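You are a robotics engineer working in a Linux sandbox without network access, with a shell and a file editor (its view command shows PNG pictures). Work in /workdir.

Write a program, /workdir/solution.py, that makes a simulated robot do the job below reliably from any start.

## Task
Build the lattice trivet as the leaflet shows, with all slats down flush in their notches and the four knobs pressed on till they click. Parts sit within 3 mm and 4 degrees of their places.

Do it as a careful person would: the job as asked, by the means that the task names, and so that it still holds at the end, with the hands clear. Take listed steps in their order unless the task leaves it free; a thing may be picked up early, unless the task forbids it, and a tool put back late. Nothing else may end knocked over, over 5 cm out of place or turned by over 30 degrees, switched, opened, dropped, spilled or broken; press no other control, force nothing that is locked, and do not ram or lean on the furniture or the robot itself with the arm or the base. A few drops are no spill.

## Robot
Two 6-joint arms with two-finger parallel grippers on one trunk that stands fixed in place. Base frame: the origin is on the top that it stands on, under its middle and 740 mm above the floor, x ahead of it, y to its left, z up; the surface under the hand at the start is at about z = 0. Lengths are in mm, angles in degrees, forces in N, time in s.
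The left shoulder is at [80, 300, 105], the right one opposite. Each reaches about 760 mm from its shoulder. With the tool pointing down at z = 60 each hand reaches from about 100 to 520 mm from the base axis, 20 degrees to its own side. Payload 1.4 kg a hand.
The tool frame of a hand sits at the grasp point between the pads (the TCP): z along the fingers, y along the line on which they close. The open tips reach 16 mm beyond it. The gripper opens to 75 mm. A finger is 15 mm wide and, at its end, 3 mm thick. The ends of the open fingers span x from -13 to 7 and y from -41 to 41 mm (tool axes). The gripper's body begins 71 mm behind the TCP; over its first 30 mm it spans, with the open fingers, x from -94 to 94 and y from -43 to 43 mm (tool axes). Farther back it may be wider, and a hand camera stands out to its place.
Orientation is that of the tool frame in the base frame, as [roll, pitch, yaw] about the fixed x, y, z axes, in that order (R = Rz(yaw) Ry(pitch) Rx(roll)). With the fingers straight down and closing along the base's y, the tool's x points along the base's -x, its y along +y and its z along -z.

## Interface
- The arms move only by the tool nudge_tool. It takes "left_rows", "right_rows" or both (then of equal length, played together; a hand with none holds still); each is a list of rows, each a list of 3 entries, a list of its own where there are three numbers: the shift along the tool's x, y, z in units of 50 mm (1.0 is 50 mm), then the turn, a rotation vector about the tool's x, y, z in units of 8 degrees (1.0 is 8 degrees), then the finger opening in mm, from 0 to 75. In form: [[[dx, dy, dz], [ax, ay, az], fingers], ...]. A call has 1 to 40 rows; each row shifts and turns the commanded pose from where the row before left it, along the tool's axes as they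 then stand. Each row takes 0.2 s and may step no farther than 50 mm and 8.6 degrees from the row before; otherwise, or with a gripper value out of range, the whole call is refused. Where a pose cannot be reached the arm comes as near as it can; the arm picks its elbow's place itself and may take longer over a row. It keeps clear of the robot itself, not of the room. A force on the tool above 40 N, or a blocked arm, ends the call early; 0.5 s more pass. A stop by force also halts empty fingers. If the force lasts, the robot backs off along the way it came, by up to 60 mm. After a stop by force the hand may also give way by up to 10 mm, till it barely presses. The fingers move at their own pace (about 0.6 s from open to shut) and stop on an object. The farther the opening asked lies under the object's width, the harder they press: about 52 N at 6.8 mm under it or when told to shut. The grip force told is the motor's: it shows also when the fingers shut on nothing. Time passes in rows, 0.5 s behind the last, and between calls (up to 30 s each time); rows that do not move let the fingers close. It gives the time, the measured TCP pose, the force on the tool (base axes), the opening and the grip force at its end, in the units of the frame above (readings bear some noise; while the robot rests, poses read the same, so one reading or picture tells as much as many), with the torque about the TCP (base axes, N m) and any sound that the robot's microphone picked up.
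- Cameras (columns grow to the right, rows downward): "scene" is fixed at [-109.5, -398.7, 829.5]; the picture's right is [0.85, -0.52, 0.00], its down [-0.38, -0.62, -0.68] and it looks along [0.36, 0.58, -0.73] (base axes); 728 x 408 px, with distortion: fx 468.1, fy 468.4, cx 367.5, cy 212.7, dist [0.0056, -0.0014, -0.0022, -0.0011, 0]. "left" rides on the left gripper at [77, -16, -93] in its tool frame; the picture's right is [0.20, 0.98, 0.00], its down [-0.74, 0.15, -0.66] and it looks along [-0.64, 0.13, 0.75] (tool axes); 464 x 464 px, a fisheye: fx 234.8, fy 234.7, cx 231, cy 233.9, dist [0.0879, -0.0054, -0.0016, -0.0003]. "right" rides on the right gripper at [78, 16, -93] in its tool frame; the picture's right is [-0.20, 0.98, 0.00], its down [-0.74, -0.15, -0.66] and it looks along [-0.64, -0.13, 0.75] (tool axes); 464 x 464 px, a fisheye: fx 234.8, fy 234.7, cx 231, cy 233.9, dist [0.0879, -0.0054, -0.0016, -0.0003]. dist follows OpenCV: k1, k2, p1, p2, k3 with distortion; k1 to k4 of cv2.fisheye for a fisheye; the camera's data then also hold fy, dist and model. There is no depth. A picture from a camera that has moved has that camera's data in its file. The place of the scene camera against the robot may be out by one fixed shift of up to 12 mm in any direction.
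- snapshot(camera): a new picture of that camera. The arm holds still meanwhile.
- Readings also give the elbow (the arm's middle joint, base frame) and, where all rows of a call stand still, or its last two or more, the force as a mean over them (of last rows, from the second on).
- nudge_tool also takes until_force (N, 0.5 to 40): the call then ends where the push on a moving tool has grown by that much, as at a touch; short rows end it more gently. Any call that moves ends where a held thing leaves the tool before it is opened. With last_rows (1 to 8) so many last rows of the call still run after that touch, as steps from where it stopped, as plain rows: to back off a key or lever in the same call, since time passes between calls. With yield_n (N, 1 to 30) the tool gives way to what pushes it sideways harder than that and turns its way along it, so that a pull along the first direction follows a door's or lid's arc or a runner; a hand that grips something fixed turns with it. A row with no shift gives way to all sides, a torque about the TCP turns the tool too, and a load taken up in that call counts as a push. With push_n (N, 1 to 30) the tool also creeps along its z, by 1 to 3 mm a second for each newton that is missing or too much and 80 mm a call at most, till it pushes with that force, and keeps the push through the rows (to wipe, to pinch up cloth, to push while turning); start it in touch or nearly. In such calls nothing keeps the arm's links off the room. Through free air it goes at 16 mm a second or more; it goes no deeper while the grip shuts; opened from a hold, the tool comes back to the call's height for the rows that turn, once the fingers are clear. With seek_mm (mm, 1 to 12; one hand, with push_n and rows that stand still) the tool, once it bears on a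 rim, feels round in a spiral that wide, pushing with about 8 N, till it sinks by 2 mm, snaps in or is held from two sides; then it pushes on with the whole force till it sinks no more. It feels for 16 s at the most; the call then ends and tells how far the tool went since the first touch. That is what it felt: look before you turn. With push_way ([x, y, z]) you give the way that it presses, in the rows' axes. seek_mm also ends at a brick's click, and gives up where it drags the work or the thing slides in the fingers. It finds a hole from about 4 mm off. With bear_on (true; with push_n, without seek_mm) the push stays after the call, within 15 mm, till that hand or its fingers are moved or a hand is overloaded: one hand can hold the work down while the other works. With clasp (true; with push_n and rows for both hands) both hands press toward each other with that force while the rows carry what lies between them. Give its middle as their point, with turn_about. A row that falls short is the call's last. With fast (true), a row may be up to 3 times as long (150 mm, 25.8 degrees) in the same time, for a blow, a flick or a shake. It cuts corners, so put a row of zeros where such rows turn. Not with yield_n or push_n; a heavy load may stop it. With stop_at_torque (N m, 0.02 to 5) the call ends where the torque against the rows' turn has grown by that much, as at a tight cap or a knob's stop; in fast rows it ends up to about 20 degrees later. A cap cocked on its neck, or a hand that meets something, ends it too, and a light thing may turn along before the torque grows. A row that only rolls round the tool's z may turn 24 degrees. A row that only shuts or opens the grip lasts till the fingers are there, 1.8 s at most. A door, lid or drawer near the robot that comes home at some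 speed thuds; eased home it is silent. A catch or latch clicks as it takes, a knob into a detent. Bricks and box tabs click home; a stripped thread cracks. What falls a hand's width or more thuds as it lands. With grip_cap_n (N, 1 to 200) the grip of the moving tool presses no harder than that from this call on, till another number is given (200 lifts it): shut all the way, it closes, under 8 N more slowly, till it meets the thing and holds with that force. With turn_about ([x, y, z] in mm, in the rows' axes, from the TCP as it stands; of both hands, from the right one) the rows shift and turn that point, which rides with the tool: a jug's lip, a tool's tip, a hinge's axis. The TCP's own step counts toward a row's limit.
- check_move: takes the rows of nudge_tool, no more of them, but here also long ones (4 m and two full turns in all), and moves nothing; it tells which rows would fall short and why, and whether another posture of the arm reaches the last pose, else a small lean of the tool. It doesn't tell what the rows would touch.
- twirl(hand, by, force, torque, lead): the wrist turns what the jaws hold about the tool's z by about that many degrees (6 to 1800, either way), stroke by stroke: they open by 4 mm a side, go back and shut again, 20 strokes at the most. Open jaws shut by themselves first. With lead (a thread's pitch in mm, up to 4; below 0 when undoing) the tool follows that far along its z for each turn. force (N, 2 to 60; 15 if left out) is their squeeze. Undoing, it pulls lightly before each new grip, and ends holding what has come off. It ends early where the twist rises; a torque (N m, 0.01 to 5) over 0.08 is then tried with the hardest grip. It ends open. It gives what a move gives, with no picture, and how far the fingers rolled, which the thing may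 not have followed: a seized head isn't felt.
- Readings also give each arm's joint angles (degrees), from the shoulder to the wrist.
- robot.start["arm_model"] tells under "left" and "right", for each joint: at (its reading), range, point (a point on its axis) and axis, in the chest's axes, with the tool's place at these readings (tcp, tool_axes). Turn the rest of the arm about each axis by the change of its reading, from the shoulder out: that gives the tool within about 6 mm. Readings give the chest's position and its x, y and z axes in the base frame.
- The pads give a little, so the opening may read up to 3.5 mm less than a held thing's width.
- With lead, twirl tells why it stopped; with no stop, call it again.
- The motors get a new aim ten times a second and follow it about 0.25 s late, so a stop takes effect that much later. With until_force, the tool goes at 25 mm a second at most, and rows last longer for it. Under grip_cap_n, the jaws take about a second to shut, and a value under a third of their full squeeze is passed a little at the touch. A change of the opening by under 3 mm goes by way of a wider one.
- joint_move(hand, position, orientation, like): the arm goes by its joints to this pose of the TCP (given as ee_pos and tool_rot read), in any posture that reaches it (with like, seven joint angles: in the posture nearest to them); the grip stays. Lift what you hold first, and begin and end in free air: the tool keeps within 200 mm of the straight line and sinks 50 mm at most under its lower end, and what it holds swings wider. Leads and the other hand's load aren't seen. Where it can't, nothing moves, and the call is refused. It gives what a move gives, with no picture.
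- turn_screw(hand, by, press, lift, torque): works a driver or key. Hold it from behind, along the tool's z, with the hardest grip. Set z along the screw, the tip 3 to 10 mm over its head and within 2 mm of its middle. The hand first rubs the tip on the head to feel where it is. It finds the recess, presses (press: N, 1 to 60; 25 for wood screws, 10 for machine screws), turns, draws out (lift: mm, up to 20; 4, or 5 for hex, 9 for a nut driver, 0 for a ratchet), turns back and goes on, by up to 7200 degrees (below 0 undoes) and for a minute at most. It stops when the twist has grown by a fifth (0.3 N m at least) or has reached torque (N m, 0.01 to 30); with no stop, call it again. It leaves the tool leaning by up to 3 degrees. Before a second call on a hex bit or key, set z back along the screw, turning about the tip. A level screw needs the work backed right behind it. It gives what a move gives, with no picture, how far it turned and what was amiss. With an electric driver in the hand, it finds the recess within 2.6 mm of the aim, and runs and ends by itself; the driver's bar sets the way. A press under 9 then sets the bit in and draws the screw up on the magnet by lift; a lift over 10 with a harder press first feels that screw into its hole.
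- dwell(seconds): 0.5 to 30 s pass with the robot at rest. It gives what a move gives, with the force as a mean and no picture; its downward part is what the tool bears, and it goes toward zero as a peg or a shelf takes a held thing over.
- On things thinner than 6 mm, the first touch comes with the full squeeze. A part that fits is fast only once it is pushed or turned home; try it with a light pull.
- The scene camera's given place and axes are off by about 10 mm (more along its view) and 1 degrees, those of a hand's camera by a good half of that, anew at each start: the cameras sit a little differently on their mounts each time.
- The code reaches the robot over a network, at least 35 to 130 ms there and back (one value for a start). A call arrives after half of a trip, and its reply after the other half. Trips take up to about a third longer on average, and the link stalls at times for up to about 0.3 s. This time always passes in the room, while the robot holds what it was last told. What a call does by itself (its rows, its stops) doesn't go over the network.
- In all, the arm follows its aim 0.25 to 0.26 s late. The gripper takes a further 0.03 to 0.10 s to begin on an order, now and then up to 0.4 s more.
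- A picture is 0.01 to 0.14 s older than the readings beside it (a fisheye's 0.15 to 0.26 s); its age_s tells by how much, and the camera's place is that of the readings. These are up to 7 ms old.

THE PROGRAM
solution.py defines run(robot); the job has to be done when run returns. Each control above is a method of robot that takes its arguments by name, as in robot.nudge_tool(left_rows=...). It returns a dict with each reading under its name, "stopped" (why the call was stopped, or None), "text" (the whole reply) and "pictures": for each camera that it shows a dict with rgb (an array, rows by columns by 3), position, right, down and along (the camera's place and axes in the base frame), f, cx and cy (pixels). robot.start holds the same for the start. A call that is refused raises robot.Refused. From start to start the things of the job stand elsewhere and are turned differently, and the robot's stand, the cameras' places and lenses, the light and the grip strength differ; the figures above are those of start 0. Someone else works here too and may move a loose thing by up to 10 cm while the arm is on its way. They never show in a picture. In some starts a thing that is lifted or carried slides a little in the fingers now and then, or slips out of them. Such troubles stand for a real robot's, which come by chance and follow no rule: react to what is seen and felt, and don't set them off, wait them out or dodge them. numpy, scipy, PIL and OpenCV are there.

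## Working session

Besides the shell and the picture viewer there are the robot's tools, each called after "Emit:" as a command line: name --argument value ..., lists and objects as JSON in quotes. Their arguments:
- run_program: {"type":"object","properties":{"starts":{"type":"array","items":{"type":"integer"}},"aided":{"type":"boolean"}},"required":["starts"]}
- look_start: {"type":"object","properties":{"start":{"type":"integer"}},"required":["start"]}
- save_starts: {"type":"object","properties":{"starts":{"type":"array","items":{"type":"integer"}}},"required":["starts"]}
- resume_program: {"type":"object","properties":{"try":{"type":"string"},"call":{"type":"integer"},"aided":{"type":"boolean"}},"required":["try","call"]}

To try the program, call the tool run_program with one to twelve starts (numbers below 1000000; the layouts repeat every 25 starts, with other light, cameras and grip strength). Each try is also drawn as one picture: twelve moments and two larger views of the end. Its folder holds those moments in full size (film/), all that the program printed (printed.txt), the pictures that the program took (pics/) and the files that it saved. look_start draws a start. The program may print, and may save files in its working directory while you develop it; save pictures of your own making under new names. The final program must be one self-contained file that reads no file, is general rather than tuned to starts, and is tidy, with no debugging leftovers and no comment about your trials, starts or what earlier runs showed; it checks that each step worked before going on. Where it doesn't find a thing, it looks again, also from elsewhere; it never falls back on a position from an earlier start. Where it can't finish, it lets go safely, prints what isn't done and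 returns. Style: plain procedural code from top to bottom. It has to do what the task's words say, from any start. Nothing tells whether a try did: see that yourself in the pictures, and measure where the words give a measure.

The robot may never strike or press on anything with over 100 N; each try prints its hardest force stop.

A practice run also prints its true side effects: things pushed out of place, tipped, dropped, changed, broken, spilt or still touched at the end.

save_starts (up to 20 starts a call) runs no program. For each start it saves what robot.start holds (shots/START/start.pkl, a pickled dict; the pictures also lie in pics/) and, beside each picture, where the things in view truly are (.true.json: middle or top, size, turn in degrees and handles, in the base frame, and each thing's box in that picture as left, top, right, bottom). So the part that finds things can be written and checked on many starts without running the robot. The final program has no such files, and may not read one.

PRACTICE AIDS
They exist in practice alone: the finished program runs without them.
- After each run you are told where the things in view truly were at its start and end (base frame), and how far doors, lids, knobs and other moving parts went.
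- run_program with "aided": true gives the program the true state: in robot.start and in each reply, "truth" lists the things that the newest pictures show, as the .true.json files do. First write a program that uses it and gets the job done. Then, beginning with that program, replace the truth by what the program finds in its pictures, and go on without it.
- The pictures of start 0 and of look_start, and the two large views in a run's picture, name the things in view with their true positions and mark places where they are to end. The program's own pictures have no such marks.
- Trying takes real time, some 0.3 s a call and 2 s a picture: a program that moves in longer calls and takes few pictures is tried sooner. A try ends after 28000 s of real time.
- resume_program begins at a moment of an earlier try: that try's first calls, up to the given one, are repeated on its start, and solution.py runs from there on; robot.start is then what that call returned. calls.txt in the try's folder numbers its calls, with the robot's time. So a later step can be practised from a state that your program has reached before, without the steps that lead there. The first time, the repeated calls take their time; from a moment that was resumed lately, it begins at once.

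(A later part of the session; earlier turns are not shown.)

Emit:
run_program --starts '[26,45,47,49,63,29,28,30,31,32,33,41]' --aided true

```text
start 26: the program ran to its end; ended at 1045 s after 551 calls; force stops 0; side effects: none; picture: runs/018_start26/film.png
truly, at the start (base frame, mm): trivet frame middle [322.0, 195.0, 18.0], turned -137.0 degrees; long slat middle [394.0, 498.0, 10.0], turned -157.0 degrees; long slat middle [508.0, 470.0, 10.0], turned -126.0 degrees; long slat middle [530.0, 378.0, 10.0], turned -132.0 degrees; long slat middle [600.0, 384.0, 10.0], turned -131.0 degrees; short slat middle [108.0, 6.0, 10.0], turned -43.0 degrees; short slat middle [219.0, 68.0, 10.0], turned -48.0 degrees; short slat middle [208.0, 34.0, 10.0], turned -45.0 degrees; short slat middle [170.0, -158.0, 10.0], turned -40.0 degrees; short slat middle [214.0, -39.0, 10.0], turned -52.0 degrees; corner knob middle [712.0, 337.0, 11.0], turned 34.0 degrees; corner knob middle [613.0, 330.0, 11.0], turned 47.0 degrees; corner knob middle [583.0, 291.0, 11.0], turned 44.0 degrees; corner knob middle [548.0, 235.0, 11.0], turned 52.0 degrees; art brush middle [258.0, -416.0, 125.0], turned -20.0 degrees; art brush middle [261.0, -429.0, 126.0], turned -17.0 degrees
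truly, at the end (base frame, mm): trivet frame middle [321.0, 196.0, 18.0], turned -138.0 degrees; long slat middle [357.0, 157.0, 18.0], turned -138.0 degrees; long slat middle [333.0, 183.0, 18.0], turned -138.0 degrees; long slat middle [309.0, 210.0, 18.0], turned -138.0 degrees; long slat middle [284.0, 236.0, 18.0], turned -137.0 degrees; short slat middle [377.0, 248.0, 18.0], turned -48.0 degrees; short slat middle [293.0, 171.0, 18.0], turned -47.0 degrees; short slat middle [321.0, 197.0, 18.0], turned -47.0 degrees; short slat middle [349.0, 222.0, 18.0], turned -48.0 degrees; short slat middle [265.0, 145.0, 18.0], turned -47.0 degrees; corner knob middle [176.0, 186.0, 39.0], turned 31.0 degrees; corner knob middle [298.0, 52.0, 39.0], turned -52.0 degrees; corner knob middle [467.0, 206.0, 39.0], turned 8.0 degrees; corner knob middle [344.0, 340.0, 39.0], turned 180.0 degrees; art brush middle [258.0, -416.0, 125.0], turned -20.0 degrees; art brush middle [261.0, -429.0, 126.0], turned -17.0 degrees

start 45: the program ran to its end; ended at 829 s after 430 calls; force stops 0; side effects: none; picture: runs/018_start45/film.png
truly, at the start (base frame, mm): trivet frame middle [387.0, 161.0, 18.0], turned -135.0 degrees; long slat middle [325.0, 434.0, 10.0], turned -107.0 degrees; long slat middle [411.0, 380.0, 10.0], turned -138.0 degrees; long slat middle [527.0, 420.0, 10.0], turned -135.0 degrees; long slat middle [670.0, 280.0, 10.0], turned -135.0 degrees; short slat middle [123.0, -7.0, 10.0], turned -53.0 degrees; short slat middle [159.0, 140.0, 10.0], turned -47.0 degrees; short slat middle [228.0, 15.0, 10.0], turned -49.0 degrees; short slat middle [160.0, -129.0, 10.0], turned -43.0 degrees; short slat middle [179.0, -2.0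, 10.0], turned -45.0 degrees; corner knob middle [716.0, 241.0, 11.0], turned 58.0 degrees; corner knob middle [643.0, 168.0, 11.0], turned 66.0 degrees; corner knob middle [601.0, 145.0, 11.0], turned 51.0 degrees; corner knob middle [568.0, 278.0, 11.0], turned 56.0 degrees; art brush middle [258.0, -416.0, 125.0], turned -20.0 degrees; art brush middle [261.0, -429.0, 126.0], turned -17.0 degrees
truly, at the end (base frame, mm): trivet frame middle [388.0, 160.0, 18.0], turned -135.0 degrees; long slat middle [425.0, 122.0, 18.0], turned -135.0 degrees; long slat middle [400.0, 148.0, 18.0], turned -135.0 degrees; long slat middle [375.0, 173.0, 18.0], turned -135.0 degrees; long slat middle [349.0, 199.0, 18.0], turned -135.0 degrees; short slat middle [441.0, 214.0, 18.0], turned -45.0 degrees; short slat middle [414.0, 187.0, 18.0], turned -45.0 degrees; short slat middle [334.0, 107.0, 18.0], turned -45.0 degrees; short slat middle [361.0, 134.0, 18.0], turned -45.0 degrees; short slat middle [387.0, 160.0, 18.0], turned -45.0 degrees; corner knob middle [371.0, 16.0, 39.0], turned 35.0 degrees; corner knob middle [533.0, 177.0, 39.0], turned 80.0 degrees; corner knob middle [243.0, 144.0, 39.0], turned 165.0 degrees; corner knob middle [404.0, 305.0, 39.0], turned 150.0 degrees; art brush middle [258.0, -416.0, 125.0], turned -20.0 degrees; art brush middle [261.0, -429.0, 126.0], turned -17.0 degrees

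start 47: the program ran to its end; ended at 807 s after 434 calls; force stops 0; side effects: none; picture: runs/018_start47/film.png
truly, at the start (base frame, mm): trivet frame middle [343.0, 202.0, 18.0], turned -131.0 degrees; long slat middle [380.0, 481.0, 10.0], turned -118.0 degrees; long slat middle [527.0, 424.0, 10.0], turned -137.0 degrees; long slat middle [485.0, 455.0, 10.0], turned -137.0 degrees; long slat middle [575.0, 408.0, 10.0], turned -129.0 degrees; short slat middle [147.0, -14.0, 10.0], turned -48.0 degrees; short slat middle [210.0, 93.0, 10.0], turned -48.0 degrees; short slat middle [234.0, 10.0, 10.0], turned -43.0 degrees; short slat middle [132.0, -89.0, 10.0], turned -63.0 degrees; short slat middle [185.0, 6.0, 10.0], turned -49.0 degrees; corner knob middle [713.0, 313.0, 11.0], turned 57.0 degrees; corner knob middle [504.0, 268.0, 11.0], turned 55.0 degrees; corner knob middle [581.0, 308.0, 11.0], turned 8.0 degrees; corner knob middle [542.0, 239.0, 11.0], turned 31.0 degrees; art brush middle [258.0, -416.0, 125.0], turned -20.0 degrees; art brush middle [261.0, -429.0, 126.0], turned -17.0 degrees
truly, at the end (base frame, mm): trivet frame middle [344.0, 201.0, 18.0], turned -131.0 degrees; long slat middle [385.0, 166.0, 18.0], turned -131.0 degrees; long slat middle [330.0, 213.0, 18.0], turned -131.0 degrees; long slat middle [357.0, 190.0, 18.0], turned -131.0 degrees; long slat middle [303.0, 237.0, 18.0], turned -131.0 degrees; short slat middle [394.0, 259.0, 18.0], turned -41.0 degrees; short slat middle [319.0, 173.0, 18.0], turned -41.0 degrees; short slat middle [295.0, 144.0, 18.0], turned -41.0 degrees; short slat middle [368.0, 230.0, 18.0], turned -41.0 degrees; short slat middle [344.0, 202.0, 18.0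], turned -41.0 degrees; corner knob middle [201.0, 175.0, 39.0], turned 70.0 degrees; corner knob middle [350.0, 347.0, 39.0], turned -27.0 degrees; corner knob middle [487.0, 228.0, 39.0], turned -4.0 degrees; corner knob middle [338.0, 56.0, 39.0], turned 32.0 degrees; art brush middle [258.0, -416.0, 125.0], turned -20.0 degrees; art brush middle [261.0, -429.0, 126.0], turned -17.0 degrees

start 49: the program ran to its end; ended at 958 s after 518 calls; force stops 0; side effects: none; picture: runs/018_start49/film.png
truly, at the start (base frame, mm): trivet frame middle [372.0, 172.0, 18.0], turned -136.0 degrees; long slat middle [347.0, 410.0, 10.0], turned -121.0 degrees; long slat middle [525.0, 469.0, 10.0], turned -126.0 degrees; long slat middle [552.0, 400.0, 10.0], turned -129.0 degrees; long slat middle [609.0, 373.0, 10.0], turned -137.0 degrees; short slat middle [144.0, -40.0, 10.0], turned -45.0 degrees; short slat middle [262.0, 55.0, 10.0], turned -40.0 degrees; short slat middle [184.0, 62.0, 10.0], turned -48.0 degrees; short slat middle [117.0, -126.0, 10.0], turned -14.0 degrees; short slat middle [191.0, -36.0, 10.0], turned -47.0 degrees; corner knob middle [729.0, 310.0, 11.0], turned 6.0 degrees; corner knob middle [660.0, 270.0, 11.0], turned 28.0 degrees; corner knob middle [608.0, 316.0, 11.0], turned 39.0 degrees; corner knob middle [549.0, 254.0, 11.0], turned 29.0 degrees; art brush middle [258.0, -416.0, 125.0], turned -20.0 degrees; art brush middle [261.0, -429.0, 126.0], turned -17.0 degrees
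truly, at the end (base frame, mm): trivet frame middle [372.0, 172.0, 18.0], turned -136.0 degrees; long slat middle [410.0, 133.0, 18.0], turned -136.0 degrees; long slat middle [385.0, 159.0, 18.0], turned -136.0 degrees; long slat middle [360.0, 185.0, 18.0], turned -136.0 degrees; long slat middle [335.0, 211.0, 18.0], turned -136.0 degrees; short slat middle [427.0, 225.0, 18.0], turned -46.0 degrees; short slat middle [345.0, 146.0, 18.0], turned -46.0 degrees; short slat middle [318.0, 119.0, 18.0], turned -46.0 degrees; short slat middle [400.0, 199.0, 18.0], turned -46.0 degrees; short slat middle [372.0, 172.0, 18.0], turned -46.0 degrees; corner knob middle [227.0, 158.0, 39.0], turned 40.0 degrees; corner knob middle [354.0, 27.0, 39.0], turned -61.0 degrees; corner knob middle [518.0, 186.0, 39.0], turned 13.0 degrees; corner knob middle [391.0, 317.0, 39.0], turned 38.0 degrees; art brush middle [258.0, -416.0, 125.0], turned -20.0 degrees; art brush middle [261.0, -429.0, 126.0], turned -17.0 degrees

start 63: the program ran to its end; ended at 912 s after 492 calls; force stops 0; side effects: none; picture: runs/018_start63/film.png
truly, at the start (base frame, mm): trivet frame middle [335.0, 194.0, 18.0], turned -127.0 degrees; long slat middle [457.0, 491.0, 10.0], turned -104.0 degrees; long slat middle [531.0, 416.0, 10.0], turned -135.0 degrees; long slat middle [549.0, 384.0, 10.0], turned -136.0 degrees; long slat middle [612.0, 381.0, 10.0], turned -139.0 degrees; short slat middle [103.0, 10.0, 10.0], turned -46.0 degrees; short slat middle [237.0, 53.0, 10.0], turned -43.0 degrees; short slat middle [223.0, 15.0, 10.0], turned -44.0 degrees; short slat middle [149.0, -149.0, 10.0], turned -73.0 degrees; short slat middle [190.0, -23.0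, 10.0], turned -45.0 degrees; corner knob middle [728.0, 277.0, 11.0], turned 59.0 degrees; corner knob middle [642.0, 297.0, 11.0], turned 52.0 degrees; corner knob middle [646.0, 217.0, 11.0], turned 12.0 degrees; corner knob middle [546.0, 162.0, 11.0], turned 31.0 degrees; art brush middle [258.0, -416.0, 125.0], turned -20.0 degrees; art brush middle [261.0, -429.0, 126.0], turned -17.0 degrees
truly, at the end (base frame, mm): trivet frame middle [335.0, 193.0, 18.0], turned -127.0 degrees; long slat middle [378.0, 160.0, 18.0], turned -127.0 degrees; long slat middle [350.0, 182.0, 18.0], turned -127.0 degrees; long slat middle [321.0, 204.0, 18.0], turned -127.0 degrees; long slat middle [292.0, 226.0, 18.0], turned 53.0 degrees; short slat middle [381.0, 254.0, 18.0], turned -37.0 degrees; short slat middle [312.0, 163.0, 18.0], turned -37.0 degrees; short slat middle [289.0, 132.0, 18.0], turned -37.0 degrees; short slat middle [359.0, 223.0, 18.0], turned -37.0 degrees; short slat middle [335.0, 193.0, 18.0], turned -37.0 degrees; corner knob middle [194.0, 157.0, 39.0], turned -136.0 degrees; corner knob middle [477.0, 229.0, 39.0], turned 20.0 degrees; corner knob middle [339.0, 47.0, 39.0], turned -136.0 degrees; corner knob middle [332.0, 339.0, 39.0], turned 163.0 degrees; art brush middle [258.0, -416.0, 125.0], turned -20.0 degrees; art brush middle [261.0, -429.0, 126.0], turned -17.0 degrees

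start 29: the program ran to its end; ended at 941 s after 503 calls; force stops 0; side effects: none; picture: runs/018_start29/film.png
truly, at the start (base frame, mm): trivet frame middle [375.0, 175.0, 18.0], turned -137.0 degrees; long slat middle [381.0, 410.0, 10.0], turned -149.0 degrees; long slat middle [517.0, 452.0, 10.0], turned -131.0 degrees; long slat middle [530.0, 410.0, 10.0], turned -134.0 degrees; long slat middle [601.0, 403.0, 10.0], turned -138.0 degrees; short slat middle [70.0, 54.0, 10.0], turned -51.0 degrees; short slat middle [262.0, 47.0, 10.0], turned -48.0 degrees; short slat middle [220.0, 17.0, 10.0], turned -39.0 degrees; short slat middle [209.0, -154.0, 10.0], turned -12.0 degrees; short slat middle [177.0, 3.0, 10.0], turned -45.0 degrees; corner knob middle [636.0, 367.0, 11.0], turned 22.0 degrees; corner knob middle [685.0, 253.0, 11.0], turned 48.0 degrees; corner knob middle [578.0, 308.0, 11.0], turned 41.0 degrees; corner knob middle [485.0, 299.0, 11.0], turned 26.0 degrees; art brush middle [258.0, -416.0, 125.0], turned -20.0 degrees; art brush middle [261.0, -429.0, 126.0], turned -17.0 degrees
truly, at the end (base frame, mm): trivet frame middle [374.0, 176.0, 18.0], turned -137.0 degrees; long slat middle [411.0, 137.0, 18.0], turned -137.0 degrees; long slat middle [386.0, 163.0, 18.0], turned -137.0 degrees; long slat middle [362.0, 189.0, 18.0], turned -137.0 degrees; long slat middle [337.0, 216.0, 18.0], turned -137.0 degrees; short slat middle [430.0, 228.0, 18.0], turned -47.0 degrees; short slat middle [346.0, 151.0, 18.0], turned -47.0 degrees; short slat middle [318.0, 125.0, 18.0], turned -47.0 degrees; short slat middle [402.0, 202.0, 18.0], turned 133.0 degrees; short slat middle [374.0, 176.0, 18.0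], turned -47.0 degrees; corner knob middle [352.0, 32.0, 39.0], turned 11.0 degrees; corner knob middle [229.0, 166.0, 39.0], turned 102.0 degrees; corner knob middle [520.0, 186.0, 39.0], turned 28.0 degrees; corner knob middle [396.0, 320.0, 39.0], turned 122.0 degrees; art brush middle [258.0, -416.0, 125.0], turned -20.0 degrees; art brush middle [261.0, -429.0, 126.0], turned -17.0 degrees

start 28: the program ran to its end; ended at 1064 s after 593 calls; force stops 0; side effects: none; picture: runs/018_start28/film.png
truly, at the start (base frame, mm): trivet frame middle [235.0, 223.0, 18.0], turned -87.0 degrees; long slat middle [140.0, 540.0, 10.0], turned -66.0 degrees; long slat middle [230.0, 521.0, 10.0], turned -85.0 degrees; long slat middle [278.0, 521.0, 10.0], turned -87.0 degrees; long slat middle [407.0, 467.0, 10.0], turned -86.0 degrees; short slat middle [241.0, -68.0, 10.0], turned 8.0 degrees; short slat middle [266.0, 54.0, 10.0], turned 1.0 degrees; short slat middle [256.0, 10.0, 10.0], turned 0.0 degrees; short slat middle [153.0, -129.0, 10.0], turned -1.0 degrees; short slat middle [280.0, -23.0, 10.0], turned -1.0 degrees; corner knob middle [449.0, 514.0, 11.0], turned 80.0 degrees; corner knob middle [332.0, 520.0, 11.0], turned 90.0 degrees; corner knob middle [454.0, 460.0, 11.0], turned 120.0 degrees; corner knob middle [359.0, 454.0, 11.0], turned 107.0 degrees; tall glass middle [618.0, -279.0, 75.0], turned -70.0 degrees; art brush middle [627.0, -261.0, 125.0], turned 25.0 degrees
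truly, at the end (base frame, mm): trivet frame middle [236.0, 223.0, 18.0], turned -87.0 degrees; long slat middle [289.0, 226.0, 18.0], turned 93.0 degrees; long slat middle [181.0, 221.0, 18.0], turned 93.0 degrees; long slat middle [217.0, 222.0, 18.0], turned 93.0 degrees; long slat middle [253.0, 224.0, 18.0], turned 93.0 degrees; short slat middle [239.0, 148.0, 18.0], turned 3.0 degrees; short slat middle [233.0, 261.0, 18.0], turned 3.0 degrees; short slat middle [232.0, 299.0, 18.0], turned 3.0 degrees; short slat middle [238.0, 185.0, 18.0], turned -177.0 degrees; short slat middle [236.0, 223.0, 18.0], turned 3.0 degrees; corner knob middle [451.0, 495.0, 11.0], turned 83.0 degrees; corner knob middle [150.0, 105.0, 39.0], turned -10.0 degrees; corner knob middle [215.0, 425.0, 11.0], turned -148.0 degrees; corner knob middle [332.0, 114.0, 39.0], turned 42.0 degrees; art brush middle [631.0, -296.0, 126.0], turned -52.0 degrees

start 30: the program ran to its end; ended at 1489 s after 667 calls; force stops 0; side effects: none; picture: runs/018_start30/film.png
truly, at the start (base frame, mm): trivet frame middle [283.0, 131.0, 18.0], turned -81.0 degrees; long slat middle [146.0, 410.0, 10.0], turned -96.0 degrees; long slat middle [196.0, 429.0, 10.0], turned -86.0 degrees; long slat middle [270.0, 439.0, 10.0], turned -96.0 degrees; long slat middle [328.0, 423.0, 10.0], turned -89.0 degrees; short slat middle [269.0, -165.0, 10.0], turned 0.0 degrees; short slat middle [252.0, -40.0, 10.0], turned -5.0 degrees; short slat middle [270.0, -86.0, 10.0], turned 2.0 degrees; short slat middle [350.0, -249.0, 10.0], turned 1.0 degrees; short slat middle [230.0, -127.0, 10.0], turned 1.0 degrees; corner knob middle [469.0, 444.0, 11.0], turned 99.0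 degrees; corner knob middle [431.0, 409.0, 11.0], turned 92.0 degrees; corner knob middle [366.0, 367.0, 11.0], turned 76.0 degrees; corner knob middle [366.0, 304.0, 11.0], turned 98.0 degrees; art brush middle [627.0, -361.0, 125.0], turned 25.0 degrees; tall glass middle [618.0, -379.0, 75.0], turned -70.0 degrees
truly, at the end (base frame, mm): trivet frame middle [283.0, 131.0, 18.0], turned -82.0 degrees; long slat middle [337.0, 139.0, 18.0], turned 98.0 degrees; long slat middle [301.0, 134.0, 18.0], turned 98.0 degrees; long slat middle [230.0, 123.0, 18.0], turned 98.0 degrees; long slat middle [265.0, 128.0, 18.0], turned 98.0 degrees; short slat middle [295.0, 56.0, 18.0], turned 8.0 degrees; short slat middle [278.0, 168.0, 18.0], turned -172.0 degrees; short slat middle [272.0, 206.0, 18.0], turned 8.0 degrees; short slat middle [289.0, 93.0, 18.0], turned 8.0 degrees; short slat middle [283.0, 131.0, 18.0], turned 8.0 degrees; corner knob middle [356.0, 257.0, 39.0], turned -31.0 degrees; corner knob middle [176.0, 230.0, 39.0], turned 82.0 degrees; corner knob middle [390.0, 32.0, 39.0], turned -45.0 degrees; corner knob middle [210.0, 5.0, 39.0], turned 42.0 degrees; leaflet middle [540.0, 119.0, 133.0], turned -92.0 degrees

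start 31: the program ran to its end; ended at 737 s after 376 calls; force stops 0; side effects: none; picture: runs/018_start31/film.png
truly, at the start (base frame, mm): trivet frame middle [289.0, 221.0, 18.0], turned -84.0 degrees; long slat middle [107.0, 492.0, 10.0], turned -74.0 degrees; long slat middle [214.0, 512.0, 10.0], turned -85.0 degrees; long slat middle [271.0, 521.0, 10.0], turned -94.0 degrees; long slat middle [327.0, 529.0, 10.0], turned -88.0 degrees; short slat middle [239.0, -77.0, 10.0], turned -3.0 degrees; short slat middle [286.0, 52.0, 10.0], turned -1.0 degrees; short slat middle [283.0, 11.0, 10.0], turned 3.0 degrees; short slat middle [300.0, -160.0, 10.0], turned -16.0 degrees; short slat middle [260.0, -36.0, 10.0], turned 1.0 degrees; corner knob middle [442.0, 543.0, 11.0], turned 76.0 degrees; corner knob middle [429.0, 387.0, 11.0], turned 56.0 degrees; corner knob middle [402.0, 466.0, 11.0], turned 59.0 degrees; corner knob middle [433.0, 298.0, 11.0], turned 120.0 degrees; tall glass middle [618.0, -279.0, 75.0], turned -70.0 degrees
truly, at the end (base frame, mm): trivet frame middle [289.0, 221.0, 18.0], turned -84.0 degrees; long slat middle [235.0, 216.0, 18.0], turned 96.0 degrees; long slat middle [342.0, 226.0, 18.0], turned 96.0 degrees; long slat middle [306.0, 223.0, 18.0], turned 96.0 degrees; long slat middle [271.0, 219.0, 18.0], turned 96.0 degrees; short slat middle [296.0, 146.0, 18.0], turned 6.0 degrees; short slat middle [285.0, 259.0, 18.0], turned 6.0 degrees; short slat middle [281.0, 297.0, 18.0], turned 6.0 degrees; short slat middle [292.0, 183.0, 18.0], turned 6.0 degrees; short slat middle [289.0, 221.0, 18.0], turned 6.0 degrees; corner knob middle [210.0, 98.0, 39.0], turned -5.0 degrees;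 corner knob middle [187.0, 325.0, 39.0], turned 12.0 degrees; corner knob middle [391.0, 117.0, 39.0], turned -9.0 degrees; corner knob middle [368.0, 344.0, 39.0], turned 41.0 degrees; leaflet middle [568.0, 250.0, 133.0], turned -90.0 degrees

start 32: the program ran to its end; ended at 1050 s after 585 calls; force stops 0; side effects: none; picture: runs/018_start32/film.png
truly, at the start (base frame, mm): trivet frame middle [242.0, 227.0, 18.0], turned -80.0 degrees; long slat middle [72.0, 507.0, 10.0], turned -84.0 degrees; long slat middle [196.0, 507.0, 10.0], turned -108.0 degrees; long slat middle [278.0, 522.0, 10.0], turned -90.0 degrees; long slat middle [324.0, 517.0, 10.0], turned -88.0 degrees; short slat middle [281.0, -63.0, 10.0], turned -3.0 degrees; short slat middle [286.0, 60.0, 10.0], turned 2.0 degrees; short slat middle [286.0, 7.0, 10.0], turned 1.0 degrees; short slat middle [243.0, -157.0, 10.0], turned 35.0 degrees; short slat middle [273.0, -23.0, 10.0], turned 0.0 degrees; corner knob middle [373.0, 580.0, 11.0], turned 88.0 degrees; corner knob middle [366.0, 537.0, 11.0], turned 95.0 degrees; corner knob middle [368.0, 451.0, 11.0], turned 85.0 degrees; corner knob middle [367.0, 395.0, 11.0], turned 90.0 degrees; tall glass middle [618.0, -279.0, 75.0], turned -70.0 degrees; art brush middle [627.0, -261.0, 125.0], turned 25.0 degrees
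truly, at the end (base frame, mm): trivet frame middle [241.0, 226.0, 18.0], turned -80.0 degrees; long slat middle [223.0, 223.0, 18.0], turned 100.0 degrees; long slat middle [259.0, 229.0, 18.0], turned 100.0 degrees; long slat middle [188.0, 217.0, 18.0], turned 100.0 degrees; long slat middle [294.0, 235.0, 18.0], turned 100.0 degrees; short slat middle [254.0, 151.0, 18.0], turned 10.0 degrees; short slat middle [235.0, 264.0, 18.0], turned 10.0 degrees; short slat middle [228.0, 301.0, 18.0], turned 10.0 degrees; short slat middle [247.0, 189.0, 18.0], turned 10.0 degrees; short slat middle [241.0, 226.0, 18.0], turned 10.0 degrees; corner knob middle [350.0, 129.0, 39.0], turned -48.0 degrees; corner knob middle [360.0, 559.0, 11.0], turned 121.0 degrees; corner knob middle [368.0, 451.0, 11.0], turned 85.0 degrees; corner knob middle [171.0, 98.0, 39.0], turned -63.0 degrees; leaflet middle [505.0, 344.0, 133.0], turned -88.0 degrees

start 33: the program ran to its end; ended at 406 s after 217 calls; force stops 0; side effects: tv short0 is still touched; picture: runs/018_start33/film.png
truly, at the start (base frame, mm): trivet frame middle [254.0, 177.0, 18.0], turned -96.0 degrees; long slat middle [177.0, 462.0, 10.0], turned -99.0 degrees; long slat middle [237.0, 465.0, 10.0], turned -89.0 degrees; long slat middle [280.0, 475.0, 10.0], turned -87.0 degrees; long slat middle [326.0, 471.0, 10.0], turned -88.0 degrees; short slat middle [276.0, -112.0, 10.0], turned -6.0 degrees; short slat middle [208.0, 12.0, 10.0], turned -4.0 degrees; short slat middle [264.0, -30.0, 10.0], turned -3.0 degrees; short slat middle [265.0, -194.0, 10.0], turned -4.0 degrees; short slat middle [273.0, -73.0, 10.0], turned 0.0 degrees; corner knob middle [380.0, 504.0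, 11.0], turned 86.0 degrees; corner knob middle [415.0, 380.0, 11.0], turned 114.0 degrees; corner knob middle [390.0, 424.0, 11.0], turned 90.0 degrees; corner knob middle [409.0, 311.0, 11.0], turned 125.0 degrees; art brush middle [627.0, -311.0, 125.0], turned 25.0 degrees; tall glass middle [618.0, -329.0, 75.0], turned -70.0 degrees
truly, at the end (base frame, mm): trivet frame middle [254.0, 177.0, 18.0], turned -96.0 degrees; long slat middle [200.0, 184.0, 18.0], turned 84.0 degrees; long slat middle [307.0, 172.0, 18.0], turned 84.0 degrees; long slat middle [272.0, 176.0, 18.0], turned 84.0 degrees; long slat middle [236.0, 180.0, 18.0], turned 84.0 degrees; short slat middle [251.0, 296.0, 365.0], turned 4.0 degrees; short slat middle [208.0, 12.0, 10.0], turned -4.0 degrees; short slat middle [246.0, 102.0, 18.0], turned -6.0 degrees; short slat middle [265.0, -194.0, 10.0], turned -4.0 degrees; short slat middle [254.0, 178.0, 18.0], turned -6.0 degrees; corner knob middle [380.0, 504.0, 11.0], turned 86.0 degrees; corner knob middle [415.0, 380.0, 11.0], turned 114.0 degrees; corner knob middle [390.0, 424.0, 11.0], turned 90.0 degrees; corner knob middle [409.0, 311.0, 11.0], turned 125.0 degrees; leaflet middle [557.0, 255.0, 133.0], turned -88.0 degrees; art brush middle [627.0, -311.0, 125.0], turned 25.0 degrees

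start 41: the program ran to its end; ended at 1507 s after 766 calls; force stops 0; side effects: none; picture: runs/018_start41/film.png
truly, at the start (base frame, mm): trivet frame middle [365.0, 179.0, 18.0], turned -133.0 degrees; long slat middle [490.0, 438.0, 10.0], turned -131.0 degrees; long slat middle [390.0, 461.0, 10.0], turned -137.0 degrees; long slat middle [543.0, 390.0, 10.0], turned -144.0 degrees; long slat middle [606.0, 357.0, 10.0], turned -134.0 degrees; short slat middle [217.0, -106.0, 10.0], turned -41.0 degrees; short slat middle [256.0, 46.0, 10.0], turned -44.0 degrees; short slat middle [229.0, 13.0, 10.0], turned -47.0 degrees; short slat middle [169.0, -157.0, 10.0], turned -57.0 degrees; short slat middle [175.0, 9.0, 10.0], turned -51.0 degrees; corner knob middle [684.0, 375.0, 11.0], turned 40.0 degrees; corner knob middle [638.0, 330.0, 11.0], turned 38.0 degrees; corner knob middle [581.0, 277.0, 11.0], turned 32.0 degrees; corner knob middle [557.0, 243.0, 11.0], turned 53.0 degrees; tall glass middle [240.0, -422.0, 75.0], turned -115.0 degrees; leaflet middle [590.0, 46.0, 133.0], turned -132.0 degrees
truly, at the end (base frame, mm): trivet frame middle [482.0, 396.0, 18.0], turned -57.0 degrees; long slat middle [497.0, 407.0, 18.0], turned -57.0 degrees; long slat middle [527.0, 426.0, 18.0], turned -57.0 degrees; long slat middle [467.0, 387.0, 18.0], turned -57.0 degrees; long slat middle [436.0, 367.0, 18.0], turned -57.0 degrees; short slat middle [441.0, 461.0, 18.0], turned 33.0 degrees; short slat middle [502.0, 365.0, 18.0], turned 33.0 degrees; short slat middle [523.0, 333.0, 18.0], turned 33.0 degrees; short slat middle [461.0, 429.0, 18.0], turned 33.0 degrees; short slat middle [482.0, 397.0, 18.0], turned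 33.0 degrees; corner knob middle [684.0, 375.0, 11.0], turned 40.0 degrees; corner knob middle [638.0, 330.0, 11.0], turned 38.0 degrees; corner knob middle [344.0, 443.0, 39.0], turned -152.0 degrees; corner knob middle [301.0, 465.0, 11.0], turned -93.0 degrees; art brush middle [258.0, -416.0, 125.0], turned -20.0 degrees; art brush middle [261.0, -429.0, 126.0], turned -17.0 degrees
```

```bash
cd /workdir; ls dev | head -100; wc -l dev/p*.py; for s in 28 32 33 41 30; do echo "=== $s"; grep -h "part: \|STOP\|Error" runs/018_start$s/log.txt | cut -c1-200 | tail -n 25; done
```

```text
X0.pkl
a.png
a0.png
a22.png
a5.png
b.png
base0.py
base1.py
build.py
cal.pkl
cal2.pkl
crop.py
dbg.py
ed.py
env.py
fake.py
fit0.pkl
lay.pkl
lay.py
lg.sh
maps.py
mont.py
o1.txt
o2.txt
p1_geom.py
p2_arm.py
p3_see.py
p4_move.py
p5_find.py
p6_plan.py
p7_steps.py
p8_run.py
plot.py
rl.py
show.py
sm.py
t1.py
t10.py
t11.py
t12.py
t13.py
t14.py
t15.py
t16.py
t17.py
t18.py
t19.py
t2.py
t20.py
t21.py
t22.py
t23.py
t24.py
t25.py
t26.py
t27.py
t28.py
t29.py
t3.py
t30.py
t31.py
t32.py
t33.py
t34.py
t35.py
t36.py
t37.py
t38.py
t39.py
t4.py
t40.py
t41.py
t42.py
t43.py
t44.py
t45.py
t46.py
t5.py
t6.py
t7.py
t8.py
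t9.py
tk.py
tour0.pkl
tour22.pkl
tour5.pkl
v0.py
x_all.py
x_all_015.py
x_none.py
x_one.py
x_scan.py
x_survey.py
zoom.py
   85 dev/p1_geom.py
  126 dev/p2_arm.py
  270 dev/p3_see.py
  100 dev/p4_move.py
  299 dev/p5_find.py
  245 dev/p6_plan.py
  408 dev/p7_steps.py
   81 dev/p8_run.py
   17 dev/plot.py
 1631 total
=== 28
 732 c376 knob part: there is no free way
 766 c401 knob part: there is no free way
 802 c427 knob part: there is no free way
 844 c450 knob part: the move was cut short: out of reach
 885 c477 knob part: there is no free way
 917 c499 knob part: there is no free way
 949 c521 knob part: there is no free way
 982 c543 knob part: there is no free way
1015 c565 knob part: there is no free way
1047 c587 knob part: there is no free way
=== 32
  83 c39    STOP stopped in row 12 (left hand): the held thing left the tool; the commanded pose is now the measured one
  84 c40 long part: the move was cut short: stopped in row 12 (left hand): the held thing left the tool; the commanded pose is now the measured one
 144 c71 long part: the long part has gone
 717 c368 knob part: there is no free way
 755 c394 knob part: there is no free way
 786 c416 knob part: there is no free way
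 817 c438 knob part: there is no free way
 854 c462 knob part: there is no free way
 886 c484 knob part: there is no free way
 923 c508 knob part: there is no free way
 957 c531 knob part: there is no free way
 994 c555 knob part: there is no free way
1032 c579 knob part: there is no free way
=== 33
 365 c184 pale part: the move was cut short: out of reach
 384 c197 pale part: the move was cut short: out of reach
 386 c199 pale part: the move was cut short: out of reach
 388 c201 pale part: the move was cut short: out of reach
 389 c203 pale part: the move was cut short: out of reach
 391 c205 pale part: the move was cut short: out of reach
 393 c207 pale part: the move was cut short: out of reach
 395 c209 pale part: the move was cut short: out of reach
 396 c211 pale part: the move was cut short: out of reach
 398 c213 pale part: the move was cut short: out of reach
=== 41
 714 c376 knob part: the frame is not where it was
 799 c422 knob part: the move was cut short: out of reach
 855 c449 knob part: the part is not in the fingers as it should be
 944 c495 knob part: the knob part cannot be lined up
1030 c538 knob part: the knob part cannot be lined up
1124 c584 knob part: the knob part cannot be lined up
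1213 c627 knob part: the knob part cannot be lined up
1300 c670 knob part: the knob part cannot be lined up
1390 c713 knob part: the knob part cannot be lined up
1482 c756 knob part: the knob part cannot be lined up
=== 30
 558 c255 pale part: no pale part could be taken
 749 c326 pale part: no pale part could be taken
 942 c397 pale part: no pale part could be taken
1053 c452 pale part: the pale part cannot be lined up
```

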